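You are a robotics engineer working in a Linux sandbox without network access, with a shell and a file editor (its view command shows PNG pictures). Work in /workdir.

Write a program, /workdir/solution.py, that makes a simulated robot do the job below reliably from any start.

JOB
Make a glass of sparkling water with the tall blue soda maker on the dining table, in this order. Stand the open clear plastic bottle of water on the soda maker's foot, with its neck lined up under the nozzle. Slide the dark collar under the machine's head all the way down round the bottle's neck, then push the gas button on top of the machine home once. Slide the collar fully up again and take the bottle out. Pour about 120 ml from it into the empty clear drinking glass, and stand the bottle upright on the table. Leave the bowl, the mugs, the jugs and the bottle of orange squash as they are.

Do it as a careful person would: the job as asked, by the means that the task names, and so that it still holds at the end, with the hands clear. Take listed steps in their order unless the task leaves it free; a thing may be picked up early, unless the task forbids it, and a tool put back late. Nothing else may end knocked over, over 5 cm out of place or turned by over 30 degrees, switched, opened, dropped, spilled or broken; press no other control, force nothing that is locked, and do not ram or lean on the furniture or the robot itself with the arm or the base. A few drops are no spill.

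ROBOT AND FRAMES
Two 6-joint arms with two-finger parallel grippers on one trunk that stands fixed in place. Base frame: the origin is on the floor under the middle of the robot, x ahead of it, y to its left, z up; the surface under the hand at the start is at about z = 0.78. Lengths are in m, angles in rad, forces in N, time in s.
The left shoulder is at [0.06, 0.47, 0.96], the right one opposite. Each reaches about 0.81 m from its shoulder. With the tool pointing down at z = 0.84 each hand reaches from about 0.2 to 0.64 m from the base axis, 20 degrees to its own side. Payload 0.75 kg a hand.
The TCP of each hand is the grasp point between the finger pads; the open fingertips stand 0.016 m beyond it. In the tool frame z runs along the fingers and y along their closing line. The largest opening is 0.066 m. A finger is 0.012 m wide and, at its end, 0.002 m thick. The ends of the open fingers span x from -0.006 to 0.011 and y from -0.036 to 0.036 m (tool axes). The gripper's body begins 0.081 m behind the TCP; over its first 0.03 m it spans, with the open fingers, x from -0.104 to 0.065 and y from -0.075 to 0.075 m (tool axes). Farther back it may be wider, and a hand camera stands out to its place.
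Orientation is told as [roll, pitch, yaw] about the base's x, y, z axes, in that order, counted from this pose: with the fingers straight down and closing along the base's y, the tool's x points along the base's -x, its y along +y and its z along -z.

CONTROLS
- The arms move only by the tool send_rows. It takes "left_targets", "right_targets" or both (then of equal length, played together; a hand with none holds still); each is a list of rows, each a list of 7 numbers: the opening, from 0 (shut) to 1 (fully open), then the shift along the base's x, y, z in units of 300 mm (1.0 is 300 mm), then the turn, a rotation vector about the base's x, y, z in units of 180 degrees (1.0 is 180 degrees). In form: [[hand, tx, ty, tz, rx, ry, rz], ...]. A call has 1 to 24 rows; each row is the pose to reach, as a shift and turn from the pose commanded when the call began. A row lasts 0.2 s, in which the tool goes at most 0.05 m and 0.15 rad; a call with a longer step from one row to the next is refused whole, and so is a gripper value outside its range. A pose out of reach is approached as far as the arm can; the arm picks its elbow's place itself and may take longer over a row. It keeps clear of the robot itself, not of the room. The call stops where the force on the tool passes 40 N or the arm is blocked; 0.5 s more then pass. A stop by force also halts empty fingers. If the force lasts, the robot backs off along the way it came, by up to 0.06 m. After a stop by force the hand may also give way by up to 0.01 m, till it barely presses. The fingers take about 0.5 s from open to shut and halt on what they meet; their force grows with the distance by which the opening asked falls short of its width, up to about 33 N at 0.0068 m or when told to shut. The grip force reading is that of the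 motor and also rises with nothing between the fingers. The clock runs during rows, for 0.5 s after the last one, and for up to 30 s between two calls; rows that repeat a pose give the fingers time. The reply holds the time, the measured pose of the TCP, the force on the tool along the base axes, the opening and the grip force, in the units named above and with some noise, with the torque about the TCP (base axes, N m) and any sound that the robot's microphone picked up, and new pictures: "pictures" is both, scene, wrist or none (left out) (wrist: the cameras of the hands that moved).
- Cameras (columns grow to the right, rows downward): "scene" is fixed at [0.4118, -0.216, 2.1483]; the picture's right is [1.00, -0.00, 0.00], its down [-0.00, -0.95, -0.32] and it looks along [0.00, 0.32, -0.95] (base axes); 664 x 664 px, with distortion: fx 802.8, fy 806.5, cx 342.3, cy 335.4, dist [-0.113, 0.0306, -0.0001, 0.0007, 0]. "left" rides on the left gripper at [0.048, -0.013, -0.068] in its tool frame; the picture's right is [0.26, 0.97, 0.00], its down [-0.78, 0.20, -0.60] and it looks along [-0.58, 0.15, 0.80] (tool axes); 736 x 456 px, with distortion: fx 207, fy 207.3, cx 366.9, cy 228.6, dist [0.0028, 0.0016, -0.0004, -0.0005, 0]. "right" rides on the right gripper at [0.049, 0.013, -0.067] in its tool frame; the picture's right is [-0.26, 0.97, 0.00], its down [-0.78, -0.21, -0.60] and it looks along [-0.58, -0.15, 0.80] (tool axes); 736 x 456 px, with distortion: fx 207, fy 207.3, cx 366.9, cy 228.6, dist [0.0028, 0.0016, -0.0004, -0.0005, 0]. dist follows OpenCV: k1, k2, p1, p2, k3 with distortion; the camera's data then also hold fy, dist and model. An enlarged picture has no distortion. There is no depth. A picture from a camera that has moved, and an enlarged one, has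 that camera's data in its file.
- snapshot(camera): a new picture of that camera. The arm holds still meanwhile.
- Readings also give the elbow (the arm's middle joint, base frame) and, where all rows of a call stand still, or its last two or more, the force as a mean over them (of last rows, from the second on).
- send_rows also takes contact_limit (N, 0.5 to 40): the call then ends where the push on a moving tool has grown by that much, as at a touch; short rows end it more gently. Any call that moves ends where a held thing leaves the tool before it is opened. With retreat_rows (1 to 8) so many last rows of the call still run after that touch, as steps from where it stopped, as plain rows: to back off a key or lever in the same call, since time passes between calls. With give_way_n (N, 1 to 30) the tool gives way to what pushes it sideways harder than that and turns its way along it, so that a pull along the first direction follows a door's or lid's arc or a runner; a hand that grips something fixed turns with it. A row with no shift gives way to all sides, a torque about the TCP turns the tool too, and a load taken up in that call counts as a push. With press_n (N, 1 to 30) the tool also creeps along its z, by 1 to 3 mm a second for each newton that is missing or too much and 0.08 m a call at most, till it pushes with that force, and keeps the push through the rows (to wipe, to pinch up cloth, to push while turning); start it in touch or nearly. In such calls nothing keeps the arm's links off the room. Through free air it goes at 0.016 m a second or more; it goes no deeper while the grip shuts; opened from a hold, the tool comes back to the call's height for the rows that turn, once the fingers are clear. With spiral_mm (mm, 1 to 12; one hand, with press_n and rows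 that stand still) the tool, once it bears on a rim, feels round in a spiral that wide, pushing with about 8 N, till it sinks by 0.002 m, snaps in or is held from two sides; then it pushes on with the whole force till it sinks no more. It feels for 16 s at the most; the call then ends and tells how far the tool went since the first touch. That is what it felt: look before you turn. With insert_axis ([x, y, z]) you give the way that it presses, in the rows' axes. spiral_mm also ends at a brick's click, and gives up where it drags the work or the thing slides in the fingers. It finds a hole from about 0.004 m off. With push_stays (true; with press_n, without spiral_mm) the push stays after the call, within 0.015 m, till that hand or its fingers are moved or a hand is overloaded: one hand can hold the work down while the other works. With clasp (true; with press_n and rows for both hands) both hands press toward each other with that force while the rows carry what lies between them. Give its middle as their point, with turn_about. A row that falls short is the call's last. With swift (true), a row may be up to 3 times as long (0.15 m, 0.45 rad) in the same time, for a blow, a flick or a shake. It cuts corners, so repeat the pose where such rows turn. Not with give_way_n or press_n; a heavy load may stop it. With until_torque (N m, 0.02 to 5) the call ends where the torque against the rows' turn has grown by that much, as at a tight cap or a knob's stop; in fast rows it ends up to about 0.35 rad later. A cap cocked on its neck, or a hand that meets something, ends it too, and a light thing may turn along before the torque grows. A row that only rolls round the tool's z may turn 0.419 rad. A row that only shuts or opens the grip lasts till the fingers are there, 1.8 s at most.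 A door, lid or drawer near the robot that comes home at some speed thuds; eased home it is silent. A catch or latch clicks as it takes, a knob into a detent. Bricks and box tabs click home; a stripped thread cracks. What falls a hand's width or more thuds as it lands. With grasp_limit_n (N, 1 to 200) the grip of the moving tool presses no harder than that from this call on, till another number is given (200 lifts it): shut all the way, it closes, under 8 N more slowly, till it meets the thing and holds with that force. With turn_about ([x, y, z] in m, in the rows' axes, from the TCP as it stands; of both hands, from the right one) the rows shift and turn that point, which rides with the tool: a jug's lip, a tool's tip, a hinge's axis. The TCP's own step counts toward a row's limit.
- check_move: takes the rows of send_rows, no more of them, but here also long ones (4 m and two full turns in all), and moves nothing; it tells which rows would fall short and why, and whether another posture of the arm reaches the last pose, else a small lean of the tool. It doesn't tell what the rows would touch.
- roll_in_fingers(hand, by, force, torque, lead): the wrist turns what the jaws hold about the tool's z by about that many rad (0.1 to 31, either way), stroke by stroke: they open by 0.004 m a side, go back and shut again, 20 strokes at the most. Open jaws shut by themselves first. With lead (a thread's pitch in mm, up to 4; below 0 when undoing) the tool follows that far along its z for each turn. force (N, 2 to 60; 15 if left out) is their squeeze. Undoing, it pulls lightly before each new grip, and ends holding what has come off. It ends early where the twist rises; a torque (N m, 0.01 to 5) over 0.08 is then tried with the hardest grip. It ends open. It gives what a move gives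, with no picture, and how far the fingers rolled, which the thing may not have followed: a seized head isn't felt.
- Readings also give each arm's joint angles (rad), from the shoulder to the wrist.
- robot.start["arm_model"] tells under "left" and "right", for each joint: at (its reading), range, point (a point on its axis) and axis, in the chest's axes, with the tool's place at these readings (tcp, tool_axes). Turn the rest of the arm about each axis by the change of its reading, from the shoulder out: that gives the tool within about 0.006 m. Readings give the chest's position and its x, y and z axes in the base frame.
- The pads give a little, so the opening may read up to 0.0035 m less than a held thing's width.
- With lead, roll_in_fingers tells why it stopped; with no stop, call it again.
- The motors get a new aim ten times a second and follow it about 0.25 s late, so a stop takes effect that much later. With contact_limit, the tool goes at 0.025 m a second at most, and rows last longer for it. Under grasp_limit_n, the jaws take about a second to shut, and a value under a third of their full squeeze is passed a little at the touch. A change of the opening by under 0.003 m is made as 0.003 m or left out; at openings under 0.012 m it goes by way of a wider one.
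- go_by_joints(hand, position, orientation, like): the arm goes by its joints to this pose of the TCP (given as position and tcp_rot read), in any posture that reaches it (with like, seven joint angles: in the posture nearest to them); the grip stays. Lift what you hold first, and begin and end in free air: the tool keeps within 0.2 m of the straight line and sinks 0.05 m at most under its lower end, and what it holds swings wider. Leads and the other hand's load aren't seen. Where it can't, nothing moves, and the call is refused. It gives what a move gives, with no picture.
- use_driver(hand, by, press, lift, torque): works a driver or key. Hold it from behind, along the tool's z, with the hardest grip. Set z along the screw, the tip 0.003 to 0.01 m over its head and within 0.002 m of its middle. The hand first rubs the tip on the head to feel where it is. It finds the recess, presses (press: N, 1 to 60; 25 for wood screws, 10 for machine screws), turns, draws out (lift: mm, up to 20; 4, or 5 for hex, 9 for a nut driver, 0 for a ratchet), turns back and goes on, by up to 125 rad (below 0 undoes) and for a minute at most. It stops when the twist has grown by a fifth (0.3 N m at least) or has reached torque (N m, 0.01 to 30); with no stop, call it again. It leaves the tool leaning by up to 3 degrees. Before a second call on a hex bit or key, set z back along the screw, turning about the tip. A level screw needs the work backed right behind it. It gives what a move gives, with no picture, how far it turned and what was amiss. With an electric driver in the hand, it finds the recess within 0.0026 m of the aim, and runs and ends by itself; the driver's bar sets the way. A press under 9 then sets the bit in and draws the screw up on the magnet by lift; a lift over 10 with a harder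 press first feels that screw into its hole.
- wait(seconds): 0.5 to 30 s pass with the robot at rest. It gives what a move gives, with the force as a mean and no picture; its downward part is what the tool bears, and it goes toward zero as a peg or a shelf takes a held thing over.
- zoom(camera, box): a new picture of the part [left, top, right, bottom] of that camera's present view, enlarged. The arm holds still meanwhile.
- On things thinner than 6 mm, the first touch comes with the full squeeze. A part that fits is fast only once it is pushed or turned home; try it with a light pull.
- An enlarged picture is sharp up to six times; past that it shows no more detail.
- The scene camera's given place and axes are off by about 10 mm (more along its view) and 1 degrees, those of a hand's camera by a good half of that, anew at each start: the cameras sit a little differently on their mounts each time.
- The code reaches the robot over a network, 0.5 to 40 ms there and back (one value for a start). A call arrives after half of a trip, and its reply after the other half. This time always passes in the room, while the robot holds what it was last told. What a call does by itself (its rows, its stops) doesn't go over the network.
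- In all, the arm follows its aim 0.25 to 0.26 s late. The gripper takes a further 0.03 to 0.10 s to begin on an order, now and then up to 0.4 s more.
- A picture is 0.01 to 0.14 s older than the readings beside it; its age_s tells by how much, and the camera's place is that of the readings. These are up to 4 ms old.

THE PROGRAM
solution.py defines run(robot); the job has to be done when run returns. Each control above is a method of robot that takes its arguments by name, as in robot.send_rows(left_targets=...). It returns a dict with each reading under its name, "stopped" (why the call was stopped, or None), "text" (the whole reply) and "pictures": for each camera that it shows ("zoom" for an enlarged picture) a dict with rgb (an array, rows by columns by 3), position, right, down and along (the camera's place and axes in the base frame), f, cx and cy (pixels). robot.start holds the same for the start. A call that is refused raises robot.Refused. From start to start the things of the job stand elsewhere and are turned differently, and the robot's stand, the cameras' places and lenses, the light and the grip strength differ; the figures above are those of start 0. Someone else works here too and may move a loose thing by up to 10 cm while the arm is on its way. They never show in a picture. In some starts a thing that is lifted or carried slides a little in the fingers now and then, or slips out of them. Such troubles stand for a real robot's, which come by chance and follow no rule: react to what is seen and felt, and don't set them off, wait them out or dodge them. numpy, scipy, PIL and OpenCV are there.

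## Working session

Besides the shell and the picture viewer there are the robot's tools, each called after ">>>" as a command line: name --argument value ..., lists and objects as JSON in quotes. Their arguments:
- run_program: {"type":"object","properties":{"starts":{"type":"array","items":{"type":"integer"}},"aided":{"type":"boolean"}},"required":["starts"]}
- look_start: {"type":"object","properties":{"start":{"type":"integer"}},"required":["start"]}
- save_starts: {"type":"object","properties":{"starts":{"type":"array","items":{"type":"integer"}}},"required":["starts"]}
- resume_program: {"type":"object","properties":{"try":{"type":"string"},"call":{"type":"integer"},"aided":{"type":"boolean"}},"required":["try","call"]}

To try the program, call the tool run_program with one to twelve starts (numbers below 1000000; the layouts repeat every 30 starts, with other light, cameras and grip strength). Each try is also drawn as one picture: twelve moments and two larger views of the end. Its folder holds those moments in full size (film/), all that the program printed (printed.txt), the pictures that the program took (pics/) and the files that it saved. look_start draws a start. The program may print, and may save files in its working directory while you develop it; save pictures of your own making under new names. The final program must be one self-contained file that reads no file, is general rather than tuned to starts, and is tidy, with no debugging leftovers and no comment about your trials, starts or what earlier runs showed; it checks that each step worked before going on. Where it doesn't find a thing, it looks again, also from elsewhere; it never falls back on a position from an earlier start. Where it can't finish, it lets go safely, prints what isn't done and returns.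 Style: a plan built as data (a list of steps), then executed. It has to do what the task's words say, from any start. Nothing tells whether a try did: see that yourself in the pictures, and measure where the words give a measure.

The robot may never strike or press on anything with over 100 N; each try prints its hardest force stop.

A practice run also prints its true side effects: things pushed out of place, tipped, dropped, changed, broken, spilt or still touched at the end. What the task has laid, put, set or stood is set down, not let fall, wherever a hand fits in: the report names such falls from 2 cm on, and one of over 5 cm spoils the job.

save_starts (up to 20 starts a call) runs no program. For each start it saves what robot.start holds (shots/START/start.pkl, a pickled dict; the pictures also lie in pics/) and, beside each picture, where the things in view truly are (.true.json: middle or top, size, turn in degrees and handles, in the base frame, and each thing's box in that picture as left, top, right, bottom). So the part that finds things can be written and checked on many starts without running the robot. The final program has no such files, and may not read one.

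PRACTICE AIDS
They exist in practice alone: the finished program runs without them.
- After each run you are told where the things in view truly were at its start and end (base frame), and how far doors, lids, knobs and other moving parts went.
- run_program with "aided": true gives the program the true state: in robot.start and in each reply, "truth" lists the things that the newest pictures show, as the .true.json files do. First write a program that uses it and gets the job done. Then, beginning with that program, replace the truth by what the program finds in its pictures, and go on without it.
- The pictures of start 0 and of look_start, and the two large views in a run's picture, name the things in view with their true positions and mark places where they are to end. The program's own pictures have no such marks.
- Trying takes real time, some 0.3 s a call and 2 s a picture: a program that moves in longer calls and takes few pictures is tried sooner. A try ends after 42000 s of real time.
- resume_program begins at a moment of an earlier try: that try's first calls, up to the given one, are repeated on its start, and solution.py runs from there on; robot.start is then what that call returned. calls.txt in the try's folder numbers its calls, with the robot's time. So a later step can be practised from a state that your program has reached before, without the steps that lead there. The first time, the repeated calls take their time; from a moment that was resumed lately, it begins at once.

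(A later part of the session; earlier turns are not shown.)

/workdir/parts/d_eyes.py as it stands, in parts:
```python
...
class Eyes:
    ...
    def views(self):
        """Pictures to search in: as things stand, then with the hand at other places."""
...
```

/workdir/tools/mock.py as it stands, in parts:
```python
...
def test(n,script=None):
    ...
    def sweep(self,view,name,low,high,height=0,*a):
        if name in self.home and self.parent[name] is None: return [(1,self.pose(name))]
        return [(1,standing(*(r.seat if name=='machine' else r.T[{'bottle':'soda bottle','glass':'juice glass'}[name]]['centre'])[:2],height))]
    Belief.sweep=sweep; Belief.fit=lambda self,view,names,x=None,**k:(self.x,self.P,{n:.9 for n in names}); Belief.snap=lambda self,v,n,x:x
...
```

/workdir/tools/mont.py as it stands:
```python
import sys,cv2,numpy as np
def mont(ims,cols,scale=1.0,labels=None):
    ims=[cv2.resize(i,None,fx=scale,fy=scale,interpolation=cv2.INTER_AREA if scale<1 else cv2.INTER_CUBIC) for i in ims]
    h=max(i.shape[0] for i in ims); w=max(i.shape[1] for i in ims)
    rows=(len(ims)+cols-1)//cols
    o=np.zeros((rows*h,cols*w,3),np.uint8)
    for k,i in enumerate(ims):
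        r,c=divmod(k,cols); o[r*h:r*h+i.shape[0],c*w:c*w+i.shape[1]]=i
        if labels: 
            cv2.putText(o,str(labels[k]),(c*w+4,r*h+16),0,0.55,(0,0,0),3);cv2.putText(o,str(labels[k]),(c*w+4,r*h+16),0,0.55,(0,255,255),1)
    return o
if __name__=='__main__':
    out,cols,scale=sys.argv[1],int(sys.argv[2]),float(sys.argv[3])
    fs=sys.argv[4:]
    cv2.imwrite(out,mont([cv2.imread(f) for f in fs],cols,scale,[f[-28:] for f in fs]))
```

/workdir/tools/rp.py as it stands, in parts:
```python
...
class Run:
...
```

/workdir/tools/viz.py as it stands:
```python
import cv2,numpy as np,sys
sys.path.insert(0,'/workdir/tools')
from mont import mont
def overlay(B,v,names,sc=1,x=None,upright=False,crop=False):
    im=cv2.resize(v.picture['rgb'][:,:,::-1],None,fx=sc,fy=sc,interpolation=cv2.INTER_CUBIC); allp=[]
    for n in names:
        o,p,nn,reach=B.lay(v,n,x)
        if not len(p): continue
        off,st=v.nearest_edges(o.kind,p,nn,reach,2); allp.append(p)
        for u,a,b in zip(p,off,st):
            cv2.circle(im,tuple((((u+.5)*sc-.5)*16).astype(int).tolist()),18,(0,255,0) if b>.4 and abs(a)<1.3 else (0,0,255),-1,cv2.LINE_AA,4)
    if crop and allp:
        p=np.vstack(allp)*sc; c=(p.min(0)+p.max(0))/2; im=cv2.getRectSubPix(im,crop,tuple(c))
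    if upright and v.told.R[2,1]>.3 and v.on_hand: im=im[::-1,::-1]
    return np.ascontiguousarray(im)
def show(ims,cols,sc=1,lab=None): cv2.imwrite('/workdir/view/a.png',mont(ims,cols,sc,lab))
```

```bash
cd /workdir; grep -v '^$' runs/017_start17/printed.txt | sed "s/; glass true[^;]*//; s/ bottle true/ B/; s/ !! None \['stops so far[^]]*\]//" | cut -c1-200 | sed -n '182,240p'; grep -il "moved" runs/*/printed.txt; cd tools; python3 rp.py 017_start17 3 0.8 198 201 204 207 210 216 2>&1 | tail -3
```

```text
178 t208 move<go<pick_up<take_out [-149.5, 65.6, 237.6] F[3, 1, 9] op 0.0365
179 t210 set_grip<pick_up<take_out [-149.7, 65.2, 236.5] F[2, -1, 5] op 0.0657
180 t211 move<settle<pick_up<take_out [-156.6, 42.7, 228.5] F[0, 2, -16] op 0.0657
181 t212 move<settle<pick_up<take_out [-155.0, 47.7, 232.4] F[0, 0, -11] op 0.0657
   182 look ('bottle',) -> 0.59 [0.8, 0.59] base [-2.4, -0.7, 15.0] B [-6.0, 0.0, 130.0] tilt 0 err [3.6, -0.6, -1.0]; collar 0.0001/-0.0024
183 t215 move<settle<pick_up<take_out [-69.4, 21.8, 230.0] F[-14, 3, 2] op 0.0657
184 t216 move<settle<pick_up<take_out [-68.0, 20.1, 229.0] F[-2, 2, -11] op 0.0657
185 t217 move<settle<pick_up<take_out [-68.9, 20.7, 232.4] F[15, -5, -7] op 0.0657
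186 t219 move<settle<pick_up<take_out [-68.8, 22.5, 232.3] F[14, -2, -10] op 0.0657
187 t220 move<settle<pick_up<take_out [-69.5, 20.8, 232.7] F[-2, 0, -14] op 0.0657
   188 look ('bottle',) -> 0.53 [0.85, 0.53] base [-2.2, -0.8, 14.9] B [-6.0, 0.0, 130.0] tilt 0 err [3.9, -0.7, -1.1]; collar 0.0001/-0.0025
189 t221 move<glide<pick_up<take_out [-46.3, 12.2, 234.6] F[-14, 5, 2] op 0.0657
190 t222 move<glide<pick_up<take_out [-25.1, 6.4, 234.3] F[-14, 4, 2] op 0.0657
191 t224 move<glide<pick_up<take_out [-2.4, -1.5, 230.3] F[-14, 5, 2] op 0.0657
   192 look ('bottle',) -> 0.56 [0.92, 0.56] base [-1.9, -0.8, 14.9] B [-6.0, 0.0, 130.0] tilt 0 err [4.1, -0.7, -1.1]; collar 0.0001/-0.0024
193 t225 move<settle<pick_up<take_out [-2.7, -2.2, 231.7] F[4, -2, 5] op 0.0657
194 t226 move<settle<pick_up<take_out [-1.8, -1.1, 231.9] F[-5, 1, -6] op 0.0657
195 t228 set_grip<pick_up<take_out [-1.3, -0.4, 232.5] F[-1, 0, 0] op 0.0347
196 t229 move<pick_up<take_out [0.1, -0.6, 232.3] F[0, -1, -11] op 0.0347
   197 look ('bottle',) -> 0.62 [0.81, 0.62] base [-2.0, 0.2, 12.7] held [-0.4, 0.6, -2.2] [0.2, -1.0] lean [0.2, 0.2] B [-4.0, 1.0, 130.0] tilt 0 err [2.3, -0.3, -3.3]; collar 0.0001/-0.0024
198 t230 move<settle<pick_up<take_out [0.0, -1.9, 233.5] F[1, 2, -16] op 0.0347
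199 t231 move<settle<pick_up<take_out [-0.7, -1.8, 248.6] F[0, 1, -9] op 0.0358
200 t232 move<settle<pick_up<take_out [-0.6, -2.6, 248.5] F[0, 1, 7] op 0.0351
201 t233 move<settle<pick_up<take_out [-0.5, -2.0, 248.3] F[-1, 0, 10] op 0.035
202 t234 move<settle<pick_up<take_out [-0.3, -1.1, 248.3] F[0, 1, 14] op 0.035
203 t235 move<glide<shift<take_out [5.6, -3.5, 248.4] F[-15, 6, 14] op 0.035
   204 look ('bottle',) -> 0.18 [0.97, 0.18] base [8.2, -3.0, 31.7] held [-0.4, 0.6, -2.2] [0.2, -1.0] lean [-1.3, 0.2] B [2.0, -2.0, 131.0] tilt 1 err [3.7, -0.5, 14.6]; collar 0.0001/-0.0024
205 t236 move<settle<shift<take_out [5.2, -4.4, 249.2] F[-6, 0, 19] op 0.035
206 t237 move<settle<shift<take_out [5.7, -3.6, 247.7] F[2, -1, 26] op 0.0349
207 t239 move<glide<shift<take_out [-9.9, -7.8, 248.5] F[17, -2, -1] op 0.0349
208 t240 move<glide<shift<take_out [-27.4, -22.0, 248.2] F[16, -2, 3] op 0.0356
209 t241 move<glide<shift<take_out [-42.4, -29.4, 246.0] F[13, -3, 7] op 0.0363
   210 look ('bottle',) -> 0.25 [0.95, 0.25] base [-39.8, -27.8, 27.4] held [-0.4, 0.6, -2.2] [0.2, -1.0] lean [-1.1, 0.2] B [-24.0, -15.0, 135.0] tilt 14 err [-17.8, -12.4, 6.4]; collar 0.0002/-0.002
211 t243 move<settle<shift<take_out [-44.7, -33.1, 243.8] F[-2, 2, 26] op 0.037
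212 t244 move<settle<shift<take_out [-45.3, -33.8, 243.3] F[-7, 1, 26] op 0.037
213 t246 move<glide<shift<take_out [-58.6, -39.7, 241.6] F[13, -2, 8] op 0.0374
214 t247 move<glide<shift<take_out [-76.2, -48.8, 238.6] F[12, -3, 6] op 0.0378
215 t248 move<glide<shift<take_out [-92.1, -58.9, 235.1] F[10, -6, 0] op 0.037
   216 look ('bottle',) -> 0.22 [0.89, 0.22] base [-97.2, -57.9, 17.6] held [-0.4, 0.6, -2.2] [0.2, -1.0] lean [1.2, 0.4] B [-51.0, -33.0, 132.0] tilt 29 err [-43.9, -24.1, -0.4]; collar 0.0003/-0.002
217 t249 move<settle<shift<take_out [-91.7, -57.6, 235.0] F[9, -7, -2] op 0.0368
218 t250 move<settle<shift<take_out [-90.9, -56.0, 235.4] F[-2, -1, -2] op 0.0367
219 t252 move<glide<shift<take_out [-107.0, -63.3, 236.3] F[2, 1, -3] op 0.0 !! stopped in row 3 (left hand): the held thing left the tool; the commanded pose is now the measured one ['stopped in row 
Trying to take the bottle out: stopped in row 3 (left hand): the held thing left the tool; the commanded pose is now the measured one.
220 t254 set_grip<let_go<recover [-107.0, -63.3, 236.2] F[1, -1, -2] op 0.0657
221 t255 move<glide<let_go<recover [-120.8, -53.8, 228.7] F[13, -8, -6] op 0.0657
222 t256 move<glide<let_go<recover [-140.4, -40.4, 238.1] F[14, -6, -7] op 0.0657
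223 t257 move<glide<let_go<recover [-156.6, -29.2, 236.6] F[13, -7, -6] op 0.0657
   224 look ('bottle',) -> 0.21 [0.98, 0.21] base [-111.6, -62.0, -0.0] B [-133.0, -85.0, 43.0] tilt 95 err [21.5, 23.1, 71.0]; collar 0.0004/-0.0024
225 t259 move<let_go<recover [-241.0, 29.4, 230.7] F[14, -6, -10] op 0.0657
226 t261 swing<rise<recover [-225.7, 22.2, 339.7] F[6, -1, -13] op 0.0657
   227 locate ('bottle',) -> 0.0 [0.08, 0.28, 0.28] base [-111.6, -62.0, -0.0] B [-133.0, -85.0, 43.0] tilt 95 err [21.5, 23.1, 71.0]; collar 0.0004/-0.0024
   229 locate ('bottle',) -> 0.0 [0.31, 0.39, 0.19] base [-111.6, -62.0, -0.0] B [-133.0, -85.0, 43.0] tilt 95 err [21.5, 23.1, 71.0]; collar 0.0005/-0.0024
   230 locate ('bottle',) -> 0.0 [0.19, 0.26, 0.25] base [-111.6, -62.0, -0.0] B [-133.0, -85.0, 43.0] tilt 95 err [21.5, 23.1, 71.0]; collar 0.0005/-0.0024
   231 locate ('bottle',) -> 0.0 [0.21, 0.25, 0.24] base [-111.6, -62.0, -0.0] B [-133.0, -85.0, 43.0] tilt 95 err [21.5, 23.1, 71.0]; collar 0.0005/-0.0024
232 t264 swing<rise<views<find<pick_up<take_out [-227.2, 22.5, 342.9] F[8, -1, -9] op 0.0657
233 t268 swing<rise<views<find<pick_up<take_out [-309.5, -100.6, 384.8] F[-8, 11, -14] op 0.0657
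   235 locate ('bottle',) -> 0.0 [0.31, 0.32, 0.39] base [-111.6, -62.0, -0.0] B [-133.0, -85.0, 43.0] tilt 95 err [21.5, 23.1, 71.0]; collar 0.0005/-0.0024
   236 locate ('bottle',) -> 0.0 [0.22, 0.24, 0.22] base [-111.6, -62.0, -0.0] B [-133.0, -85.0, 43.0] tilt 95 err [21.5, 23.1, 71.0]; collar 0.0005/-0.0024
   237 locate ('bottle',) -> 0.0 [0.22, 0.25, 0.23] base [-111.6, -62.0, -0.0] B [-133.0, -85.0, 43.0] tilt 95 err [21.5, 23.1, 71.0]; collar 0.0005/-0.0024
runs/006_start1/printed.txt
runs/006_start2/printed.txt
runs/006_start3/printed.txt
runs/006_start4/printed.txt
runs/006_start5/printed.txt
runs/006_start6/printed.txt
runs/006_start7/printed.txt
runs/006_start8/printed.txt
    if isinstance(l,int): l=[v for v in s.views if v['n']==l][0]
                            ~~~~~~~~~~~~~~~~~~~~~~~~~~~~~~~~~^^^
IndexError: list index out of range
```

```bash
cd /workdir/tools; python3 - <<'E'
from rp import *
import os
for d in sorted(glob.glob('/workdir/runs/01[5-7]*')):
    try: R=Run(os.path.basename(d))
    except Exception as e: print(d,e); continue
    o=os.path.basename(d)+' '+R.dir[-12:]
    for nm in ('soda bottle','juice glass'):
        seq=[(l['n'],l['truth'][nm]['centre']) for l in R.views if nm in l['truth']]
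        for (n0,a),(n1,b) in zip(seq,seq[1:]):
            if np.linalg.norm(np.subtract(a,b))>.01 and n1<34: o+=f' | {nm} {n0}->{n1} {a} {b}'
    print(o, len(R.views), R.views[-1]['n'])
E
cat viz.py | head -60; cat mock.py
```

```text
/workdir/runs/015_start1 [Errno 2] No such file or directory: '/workdir/runs/015_start12/log.pkl'
/workdir/runs/015_start10 [Errno 2] No such file or directory: '/workdir/runs/015_start10/log.pkl'
/workdir/runs/015_start11 [Errno 2] No such file or directory: '/workdir/runs/015_start11/log.pkl'
/workdir/runs/015_start12 [Errno 2] No such file or directory: '/workdir/runs/015_start12/log.pkl'
/workdir/runs/015_start2 [Errno 2] No such file or directory: '/workdir/runs/015_start2/log.pkl'
/workdir/runs/015_start3 [Errno 2] No such file or directory: '/workdir/runs/015_start3/log.pkl'
/workdir/runs/015_start4 [Errno 2] No such file or directory: '/workdir/runs/015_start4/log.pkl'
/workdir/runs/015_start5 [Errno 2] No such file or directory: '/workdir/runs/015_start5/log.pkl'
/workdir/runs/015_start6 [Errno 2] No such file or directory: '/workdir/runs/015_start6/log.pkl'
/workdir/runs/015_start7 [Errno 2] No such file or directory: '/workdir/runs/015_start7/log.pkl'
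/workdir/runs/015_start8 [Errno 2] No such file or directory: '/workdir/runs/015_start8/log.pkl'
/workdir/runs/015_start9 [Errno 2] No such file or directory: '/workdir/runs/015_start9/log.pkl'
016_start0 s/016_start0 5 3
016_start17 /016_start17 5 3
016_start7 s/016_start7 5 3
017_start0 s/017_start0 | soda bottle 25->33 [0.362, -0.013, 0.894] [0.362, -0.011, 0.914] 128 475
017_start17 /017_start17 | soda bottle 23->29 [0.375, 0.045, 0.894] [0.375, 0.045, 0.908] | soda bottle 29->31 [0.375, 0.045, 0.908] [0.375, 0.045, 0.918] | soda bottle 31->33 [0.375, 0.045, 0.918] [0.413, 0.133, 0.923] 82 342
017_start7 s/017_start7 54 260
import cv2,numpy as np,sys
sys.path.insert(0,'/workdir/tools')
from mont import mont
def overlay(B,v,names,sc=1,x=None,upright=False,crop=False):
    im=cv2.resize(v.picture['rgb'][:,:,::-1],None,fx=sc,fy=sc,interpolation=cv2.INTER_CUBIC); allp=[]
    for n in names:
        o,p,nn,reach=B.lay(v,n,x)
        if not len(p): continue
        off,st=v.nearest_edges(o.kind,p,nn,reach,2); allp.append(p)
        for u,a,b in zip(p,off,st):
            cv2.circle(im,tuple((((u+.5)*sc-.5)*16).astype(int).tolist()),18,(0,255,0) if b>.4 and abs(a)<1.3 else (0,0,255),-1,cv2.LINE_AA,4)
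    if crop and allp:
        p=np.vstack(allp)*sc; c=(p.min(0)+p.max(0))/2; im=cv2.getRectSubPix(im,crop,tuple(c))
    if upright and v.told.R[2,1]>.3 and v.on_hand: im=im[::-1,::-1]
    return np.ascontiguousarray(im)
def show(ims,cols,sc=1,lab=None): cv2.imwrite('/workdir/view/a.png',mont(ims,cols,sc,lab))
"kinematic smoke test of solution.py: no physics, vision stubbed by the truth"
import sys,pickle,json,os
os.chdir('/tmp')
src=open('/workdir/solution.py').read()
G={'__name__':'solution'}; exec(compile(src.replace("print('\\n' * 1500)","pass"),'solution.py','exec'),G); globals().update({k:v for k,v in G.items() if not k.startswith('__')})
class Robot:
    class Refused(Exception): pass
    def __init__(s,n,script=None):
        s.start=pickle.load(open(f'/workdir/shots/{n}/start.pkl','rb')); s.T={t['name']:t for t in json.load(open(f'/workdir/shots/{n}/pics/000_scene.true.json'))['things']}
        s.K=Linkage(s.start); s.q=s.K.joints(s.start); s.rest=s.K.forward(s.q)[0].inverse()@tool_reading(s.start); s.cmd=s.K.forward(s.q)[0]; s.t=0; s.op=.066; s.n=0; s.floor=None; s.script=script or {}; s.worst=9
        s.seat=np.array(s.T["soda maker's seat"]['top'])
    def reply(s,text='',stopped=None):
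        s.n+=1; t=s.K.forward(s.q)[0]@s.rest; q=np.array(s.start['left_joint angles']); q[s.K.moving]=s.q
        return dict(left_position=t.p.tolist(),left_tcp_rot=Rotation.from_matrix(t.R@FINGERS_DOWN).as_euler('xyz').tolist(),**{'left_joint angles':q.tolist()},left_opening=s.op,left_ft_force=[0,0,0],clock=s.t,text=text,stopped=stopped,pictures={})
    def send_rows(s,left_targets):
        assert 1<=len(left_targets)<=24; o=s.cmd; last=np.zeros(6); text=''
        for r in left_targets:
            tw=np.r_[np.array(r[1:4])*.3,np.array(r[4:])*np.pi]; assert np.linalg.norm(tw[:3]-last[:3])<.05 and np.linalg.norm(turn_between(turn(last[3:]),turn(tw[3:])))<.15,(tw,last); last=tw
            s.cmd=o.nudged(tw); c=s.cmd; fl=TABLE+NECK+.015*(flat(c.p-s.seat)<.06); c=c.shifted(UP*max(0,fl-c.p[2])) if s.op==.0342 and c.R[2,0]<-.99 else c; s.q,miss=s.K.solve(c,s.q); s.t+=.2; assert miss<.01,miss
            s.worst=min(s.worst,np.abs(s.q[:,None]-s.K.limits).min())
        p=s.cmd.p; s.t+=.5
        if r[0]>0: s.op=.066*r[0]
        elif s.op>.035: s.op=.0342 if abs(s.cmd.R[2,0])>.8 and p[2]<1.05 else .006 if p[2]<1.14 else 0
        if p[2]>1.2 and flat(p-s.seat)<.04 and s.cmd.place(FINGERTIP)[2]<1.236: text='heard: click'
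        if s.script.get('slip')==s.n: s.op=0; return s.reply(stopped='the held thing left')
        if s.script.get('halt')==s.n: return s.reply(stopped='force')
        return s.reply(text)
    def wait(s,seconds): s.t+=seconds; return s.reply()
    def snapshot(s,camera):
        p=dict(s.start['pictures'][camera])
        if camera=='left':
            c=s.K.forward(s.q)[0]@s.rest@tool_reading(s.start).inverse()@Pose(np.array(p['position']),np.array([p['right'],p['down'],p['along']]).T); p.update(position=c.p,right=c.R[:,0],down=c.R[:,1],along=c.R[:,2])
        return dict(s.reply(),pictures={camera:p})
    def zoom(s,camera,box):
        h,w=s.start['pictures'][camera]['rgb'].shape[:2]; assert 0<=box[0]<box[2]<=w and 0<=box[1]<box[3]<=h,box
        return dict(s.reply(),pictures={'zoom':s.snapshot(camera)['pictures'][camera]})
def test(n,script=None):
    r=Robot(n,script)
    def sweep(self,view,name,low,high,height=0,*a):
        if name in self.home and self.parent[name] is None: return [(1,self.pose(name))]
        return [(1,standing(*(r.seat if name=='machine' else r.T[{'bottle':'soda bottle','glass':'juice glass'}[name]]['centre'])[:2],height))]
    Belief.sweep=sweep; Belief.fit=lambda self,view,names,x=None,**k:(self.x,self.P,{n:.9 for n in names}); Belief.snap=lambda self,v,n,x:x
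    if 'water_level' in G:
        lv=[0.]
        def level(belief,view):
            t=np.degrees(np.arccos(belief.pose('bottle',view.reading).R[2,2])); lv[0]=max(lv[0],.004+(t-83)*.006); return max(lv[0],.004),.9*(lv[0]>.006)
        G['water_level']=level
    G['run'](r); print('== start',n,'t',round(r.t),'calls',r.n,'limit margin',round(r.worst,2))
if __name__=='__main__':
    for n in sys.argv[1].split(','): test(int(n),eval(sys.argv[2]) if len(sys.argv)>2 else None)
```

```bash
cd /workdir; ls; wc -l parts/*; cat build.sh; cat parts/a_geom.py
```

```text
__pycache__
build.sh
parts
pics
runs
shots
solution.py
start0
tools
view
  323 parts/a_geom.py
  260 parts/b_vision.py
  156 parts/c_arm.py
   87 parts/d_eyes.py
   91 parts/dev0.py
   14 parts/dev_after.py
   84 parts/dev_log.py
  291 parts/e_job.py
  100 parts/f_pour.py
  119 parts/test1.py
   39 parts/z_plan.py
 1564 total
#!/bin/sh
cd /workdir/parts
cat a_geom.py b_vision.py c_arm.py d_eyes.py e_job.py f_pour.py z_plan.py "$@" > ../solution.py
python3 -m py_compile ../solution.py
"""Makes a glass of sparkling water with the soda maker, using the left arm.

Models of the fingers, the soda maker, the bottle and the glass are fitted to
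edges in the pictures. One Kalman filter holds their places together with the
errors of the cameras and of the arm's readings. PLAN, at the end, lists the
steps. Lengths are in m, angles in rad, volumes in ml.
"""
from collections import namedtuple

import cv2
import numpy as np
from scipy.spatial import ConvexHull
from scipy.spatial.transform import Rotation

UP = np.array([0.0, 0.0, 1.0])
TABLE = 0.78
FINGERS_DOWN = np.diag([-1.0, 1.0, -1.0])
deg = np.radians

# The soda maker: origin on the table under the nozzle, x towards its back.
Box = namedtuple("Box", "low high round")
FOOT = Box((-0.08, -0.065, 0.0), (0.1504, 0.065, 0.015), 0.0072)
COLUMN = Box((0.0643, -0.0532, 0.01), (0.1463, 0.0532, 0.40), 0.0264)
HEAD = Box((-0.0402, -0.0502, 0.353), (0.1457, 0.0502, 0.452), 0.0177)
TAB = Box((-0.064, -0.0175, 0.339), (-0.027, 0.0175, 0.344), 0.002)
TAB_GRIP = np.array([-0.062, 0.0, 0.3415])
COLLAR_RADIUS, COLLAR_FOOT, COLLAR_TRAVEL = 0.0295, 0.328, 0.095
NOZZLE_RADIUS, NOZZLE_TIP = 0.003, 0.2565
BUTTON, BUTTON_RADIUS = np.array([0.02, 0.0, 0.459]), 0.0177
DISPLAY_HALF_WIDTH, DISPLAY_LOW, DISPLAY_HIGH = 0.0253, 0.3975, 0.414

# Turned shapes, as (radius, height) from the base up. The bottle's origin is
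# the point in its neck that the fingers close on.
NECK = 0.218
BOTTLE = ((0.039, -NECK), (0.039, 0.150 - NECK), (0.0187, 0.204 - NECK), (0.0183, 0.228 - NECK))
BOTTLE_RING = (0.039, 0.150 - NECK)
GLASS = ((0.0285, 0.0), (0.035, 0.095))
GLASS_INSIDE = ((0.0266, 0.004), (0.0328, 0.095))

# Edges of a finger in tool axes (y counted outwards from its pad), each with
# the side on which the air lies.
FINGER_EDGES = (
    ((0.0001, -0.0002, 0.0157), (-0.0178, 0.0046, -0.035), (0, -1, 0)),
    ((0.0001, -0.0002, 0.0157), (0.0075, -0.0001, 0.0159), (0, -1, 0)),
    ((0.00996, 0.0022, 0.015), (0.01545, 0.0137, -0.012), (1, 0, 0)),
)
FINGER_HULL = ConvexHull([(-0.001, -0.001, 0.017), (0.009, -0.001, 0.017), (0.011, 0.003, 0.016),
                          (0.022, 0.034, -0.035), (-0.036, 0.005, -0.085), (-0.036, 0.045, -0.085),
                          (0.026, 0.005, -0.085), (0.027, 0.045, -0.085)]).equations
FINGERTIP = np.array([0.0075, 0.0, 0.016])  # the corner that pushes the button
RAIL = Box((-0.03, -0.1, -0.1), (0.0, 0.1, -0.052), 0.0)
WRIST = Box((-0.06, -0.055, -0.3), (0.075, 0.055, -0.052), 0.0)


class Failed(Exception):
    """A step could not be done."""


# ---------------------------------------------------------------- geometry

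def turn(vector):
    return cv2.Rodrigues(np.asarray(vector, float))[0]


def turn_between(a, b):
    """Rotation vector, in base axes, that takes orientation a to b."""
    return Rotation.from_matrix(b @ a.T).as_rotvec()


def unit(v):
    return v / (np.linalg.norm(v, axis=-1, keepdims=True) + 1e-12)


def flat(v):
    """Length over the table."""
    return np.hypot(v[..., 0], v[..., 1])


def gap_to(box, points):
    """Distance over the table from points to a box."""
    return flat(points - np.clip(points, box.low, box.high))


def squared_up(axes):
    u, _, vt = np.linalg.svd(np.array(axes, float).T)
    return u @ vt


def direction(heading):
    return np.array([np.cos(heading), np.sin(heading), 0.0])


def heading_of(v):
    return np.arctan2(v[1], v[0])


def attitude(heading, pitch=0.0, roll=0.0):
    """Tool axes for fingers along a heading, pitched down from level.

    With no roll the camera is underneath and the fingers close sideways.
    """
    return (turn(heading * UP) @ turn([0, pitch - np.pi / 2, 0])
            @ FINGERS_DOWN @ turn(roll * UP))


class Pose(namedtuple("Pose", "p R")):
    """A place and axes."""

    def __matmul__(self, other):
        return Pose(self.p + self.R @ other.p, self.R @ other.R)

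    def inverse(self):
        return Pose(-self.R.T @ self.p, self.R.T)

    def place(self, points):
        return np.asarray(points) @ self.R.T + self.p

    def nudged(self, twist):
        return Pose(self.p + twist[:3], turn(twist[3:]) @ self.R)

    def shifted(self, shift):
        return Pose(self.p + shift, self.R)

    def twist_to(self, other):
        return np.r_[other.p - self.p, turn_between(self.R, other.R)]


def standing(x, y, height=0.0):
    return Pose(np.array([x, y, TABLE + height]), np.eye(3))


def tool_reading(reply):
    axes = Rotation.from_euler("xyz", reply["left_tcp_rot"]).as_matrix()
    return Pose(np.array(reply["left_position"], float), axes @ FINGERS_DOWN)


class Linkage:
    """Kinematics of the left arm, over its six moving joints."""

    def __init__(self, start):
        model = start["arm_model"]["left"]
        chest = Pose(np.array(start["chest position"]), squared_up(start["chest axes"]))
        self.moving = np.flatnonzero(np.ptp(model["range"], axis=1) > 0)
        self.rest = np.array(model["at"])[self.moving]
        self.limits = np.array(model["range"])[self.moving]
        self.points = chest.place(model["point"])[self.moving]
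        self.axes = unit(np.array(model["axis"])[self.moving]) @ chest.R.T
        self.tool = chest @ Pose(np.array(model["tcp"]), squared_up(model["tool_axes"]))
        self.shoulder = self.points[1]

    def joints(self, reply):
        return np.array(reply["left_joint angles"])[self.moving]

    def forward(self, q):
        """The tool's pose and its Jacobian."""
        link, points, axes = Pose(np.zeros(3), np.eye(3)), [], []
        for point, axis, angle in zip(self.points, self.axes, q - self.rest):
            points.append(link.place(point))
            axes.append(link.R @ axis)
            swing = turn(axis * angle)
            link = link @ Pose(point - swing @ point, swing)
        tool = link @ self.tool
        return tool, np.vstack([np.cross(axes, tool.p - points).T, np.transpose(axes)])

    def solve(self, goal, q, in_plane=False):
        """Joint angles near q for a pose, and how far they miss it.

        In plane, the forearm is not rolled and the tool's heading is left free.
        """
        weight = np.array([1, 1, 1, 0.3, 0.3, 0 if in_plane else 0.3])
        used = np.array([1, 1, 1, 0 if in_plane else 1, 1, 1])
        for _ in range(80):
            tool, jacobian = self.forward(q)
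            if in_plane:
                veer = heading_of(tool.R[:, 2]) - heading_of(goal.R[:, 2])
                goal = Pose(goal.p, turn(veer * UP) @ goal.R)
            miss, jacobian = tool.twist_to(goal) * weight, jacobian * weight[:, None] * used
            if np.linalg.norm(miss) < 1e-4:
                break
            step = jacobian.T @ np.linalg.solve(jacobian @ jacobian.T + 2e-4 * np.eye(6), miss)
            q = np.clip(q + step / max(1.0, np.abs(step).max() / 0.3), *self.limits.T)
        return q, np.linalg.norm(miss)

    def heading_to(self, point):
        return heading_of(point - self.shoulder)


# ---------------------------------------------------------------- outlines

class Outline(namedtuple("Outline", "points along outward kind")):
    """Points on the edges that a thing shows, and what kind of edge each is."""

    def only(self, keep):
        return Outline(*(part[keep] for part in self))


def joined(outlines):
    return Outline(*map(np.concatenate, zip(*outlines)))


def line(a, b, outward, kind, spacing):
    a, b = np.asarray(a, float), np.asarray(b, float)
    n = max(2, int(np.linalg.norm(b - a) / spacing))
    points = a + np.outer((np.arange(n) + 0.5) / n, b - a)
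    return Outline(points, np.tile(unit(b - a), (n, 1)),
                   np.tile(np.asarray(outward, float), (n, 1)), np.full(n, kind))


def circle(radius, height, kind, lean=0.0, count=48):
    angles = np.arange(count) * 2 * np.pi / count
    radial = np.c_[np.cos(angles), np.sin(angles), np.zeros(count)]
    return Outline(radius * radial + height * UP, np.cross(UP, radial),
                   radial + lean * UP, np.full(count, kind))


def box_outline(box, eye, kind, spacing):
    low, high = np.add(box.low, box.round), np.subtract(box.high, box.round)
    edges = []
    for a, b, c in ((0, 1, 2), (1, 2, 0), (2, 0, 1)):
        for side_b, side_c in ((-1, -1), (-1, 1), (1, -1), (1, 1)):
            start = low.copy()
            start[b], start[c] = (high if side_b > 0 else low)[b], (high if side_c > 0 else low)[c]
            end = start.copy()
            end[a] = high[a]
            sight = (eye - start)[[b, c]]
            spread = np.arccos(min(1.0, box.round / np.linalg.norm(sight)))
            for angle in heading_of(sight) + spread * np.array([-1, 1]):
                normal = np.zeros(3)
                normal[b], normal[c] = np.cos(angle), np.sin(angle)
                if normal[b] * side_b >= 0 and normal[c] * side_c >= 0:
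                    bulge = box.round * normal
                    edges.append(line(start + bulge, end + bulge, normal, kind, spacing))
    return joined(edges)


def flank_outline(profile, eye, kind, spacing):
    """The straight side edges of a turned shape."""
    edges = [circle(0, 0, kind).only(slice(0))]
    for (r0, z0), (r1, z1) in zip(profile, profile[1:]):
        reach = (r0 + (r1 - r0) / (z1 - z0) * (eye[2] - z0)) / np.hypot(eye[0], eye[1])
        if abs(reach) < 1:
            for side in (-1, 1):
                radial = direction(heading_of(eye) + side * np.arccos(reach))
                edges.append(line(r0 * radial + z0 * UP, r1 * radial + z1 * UP, radial, kind, spacing))
    return joined(edges)


def turned_outline(profile, eye, kind, spacing):
    """Side edges, and the arcs where a face seen meets a face turned away."""
    edges = [flank_outline(profile, eye, kind, spacing)]
    corners = np.array([(0, profile[0][1]), *profile, (0, profile[-1][1])])
    runs = unit(np.diff(corners, axis=0))
    for (radius, height), below, above in zip(profile, runs, runs[1:]):
        if below[0] * above[1] - below[1] * above[0] > 0:
            lean = -(below[0] + above[0]) / (below[1] + above[1])
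            arc = circle(radius, height, kind, lean, int(2 * np.pi * radius / spacing))
            sight = eye - arc.points
            out, up = (sight[:, :2] * arc.outward[:, :2]).sum(1), sight[:, 2]
            edges.append(arc.only((out * below[1] - up * below[0]) * (out * above[1] - up * above[0]) < 0))
    return joined(edges)


def crosses(planes, points, eye, reach=1.0):
    """Whether the sight lines meet a convex body, up to reach times the points' distance."""
    start, rate = planes[:, :3] @ eye + planes[:, 3], (points - eye) @ planes[:, :3].T + 1e-12
    enter = np.where(rate < 0, -start / rate, 0).max(1)
    leave = np.where(rate > 0, -start / rate, reach).min(1)
    return np.maximum(enter, 0) < np.minimum(leave, reach)


def box_planes(box):
    margin = 0.25 * box.round
    return np.r_[np.c_[-np.eye(3), np.add(box.low, margin)], np.c_[np.eye(3), np.subtract(margin, box.high)]]


def behind_fingers(points, eye, opening):
    """Whether the gripper hides these points; all is given in tool axes."""
    pad = np.array([0, opening / 2, 0])
    hidden = [crosses(FINGER_HULL, points * mirror - pad, eye * mirror - pad) for mirror in ((1, 1, 1), (1, -1, 1))]
    return np.any(hidden, axis=0) | crosses(box_planes(RAIL), points, eye)


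def machine_outline(eye):
    body, edges = (FOOT, COLUMN, HEAD), []
    for box in body:
        edge = box_outline(box, eye, "blue", 0.006)
        covered = [crosses(box_planes(other), edge.points, eye, 9.0) for other in body if other is not box]
        edges.append(edge.only(~np.any(covered, axis=0)))
    if eye[2] > BUTTON[2] + 0.05:
        rim = circle(BUTTON_RADIUS, 0.0, "pale", count=24)
        rim = rim._replace(points=rim.points + BUTTON)
        edges.append(rim.only(rim.outward @ (eye - BUTTON) < 0))
    if (HEAD.low[0] - eye[0]) > 0.3 * np.linalg.norm(eye - (HEAD.low[0], 0, DISPLAY_LOW)):
        x, y = HEAD.low[0], DISPLAY_HALF_WIDTH
        for side, z in ((-1, DISPLAY_LOW), (1, DISPLAY_HIGH)):
            edges.append(line((x, -y, z), (x, y, z), side * UP, "pale", 0.005))
            edges.append(line((x, side * y, DISPLAY_LOW), (x, side * y, DISPLAY_HIGH), (0, side, 0), "pale", 0.005))
    return joined(edges)


def collar_outline(eye):
    nozzle = ((NOZZLE_RADIUS, NOZZLE_TIP), (NOZZLE_RADIUS, COLLAR_FOOT - 0.02))
    tab = box_outline(TAB, eye, "dark", 0.002)
    return joined([tab.only(tab.points[:, 0] < -COLLAR_RADIUS - 0.003),
                   flank_outline(nozzle, eye, "any", 0.005)])


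def bottle_outline(eye):
    return joined([turned_outline(BOTTLE, eye, "clear", 0.004), circle(*BOTTLE_RING, "ring")])


def glass_outline(eye):
    rim = circle(GLASS[-1][0] - 0.001, GLASS[-1][1], "rim")
    return joined([turned_outline(GLASS, eye, "faint", 0.004), rim.only(rim.outward @ eye > 0)])


def fingers_outline(opening):
    edges = []
    for side in (-1, 1):
        mirror, pad = np.array([1, side, 1]), np.array([0, side * opening / 2, 0])
        edges += [line(mirror * a + pad, mirror * b + pad, mirror * air, "dark", 0.002)
                  for a, b, air in FINGER_EDGES]
    return joined(edges)
```

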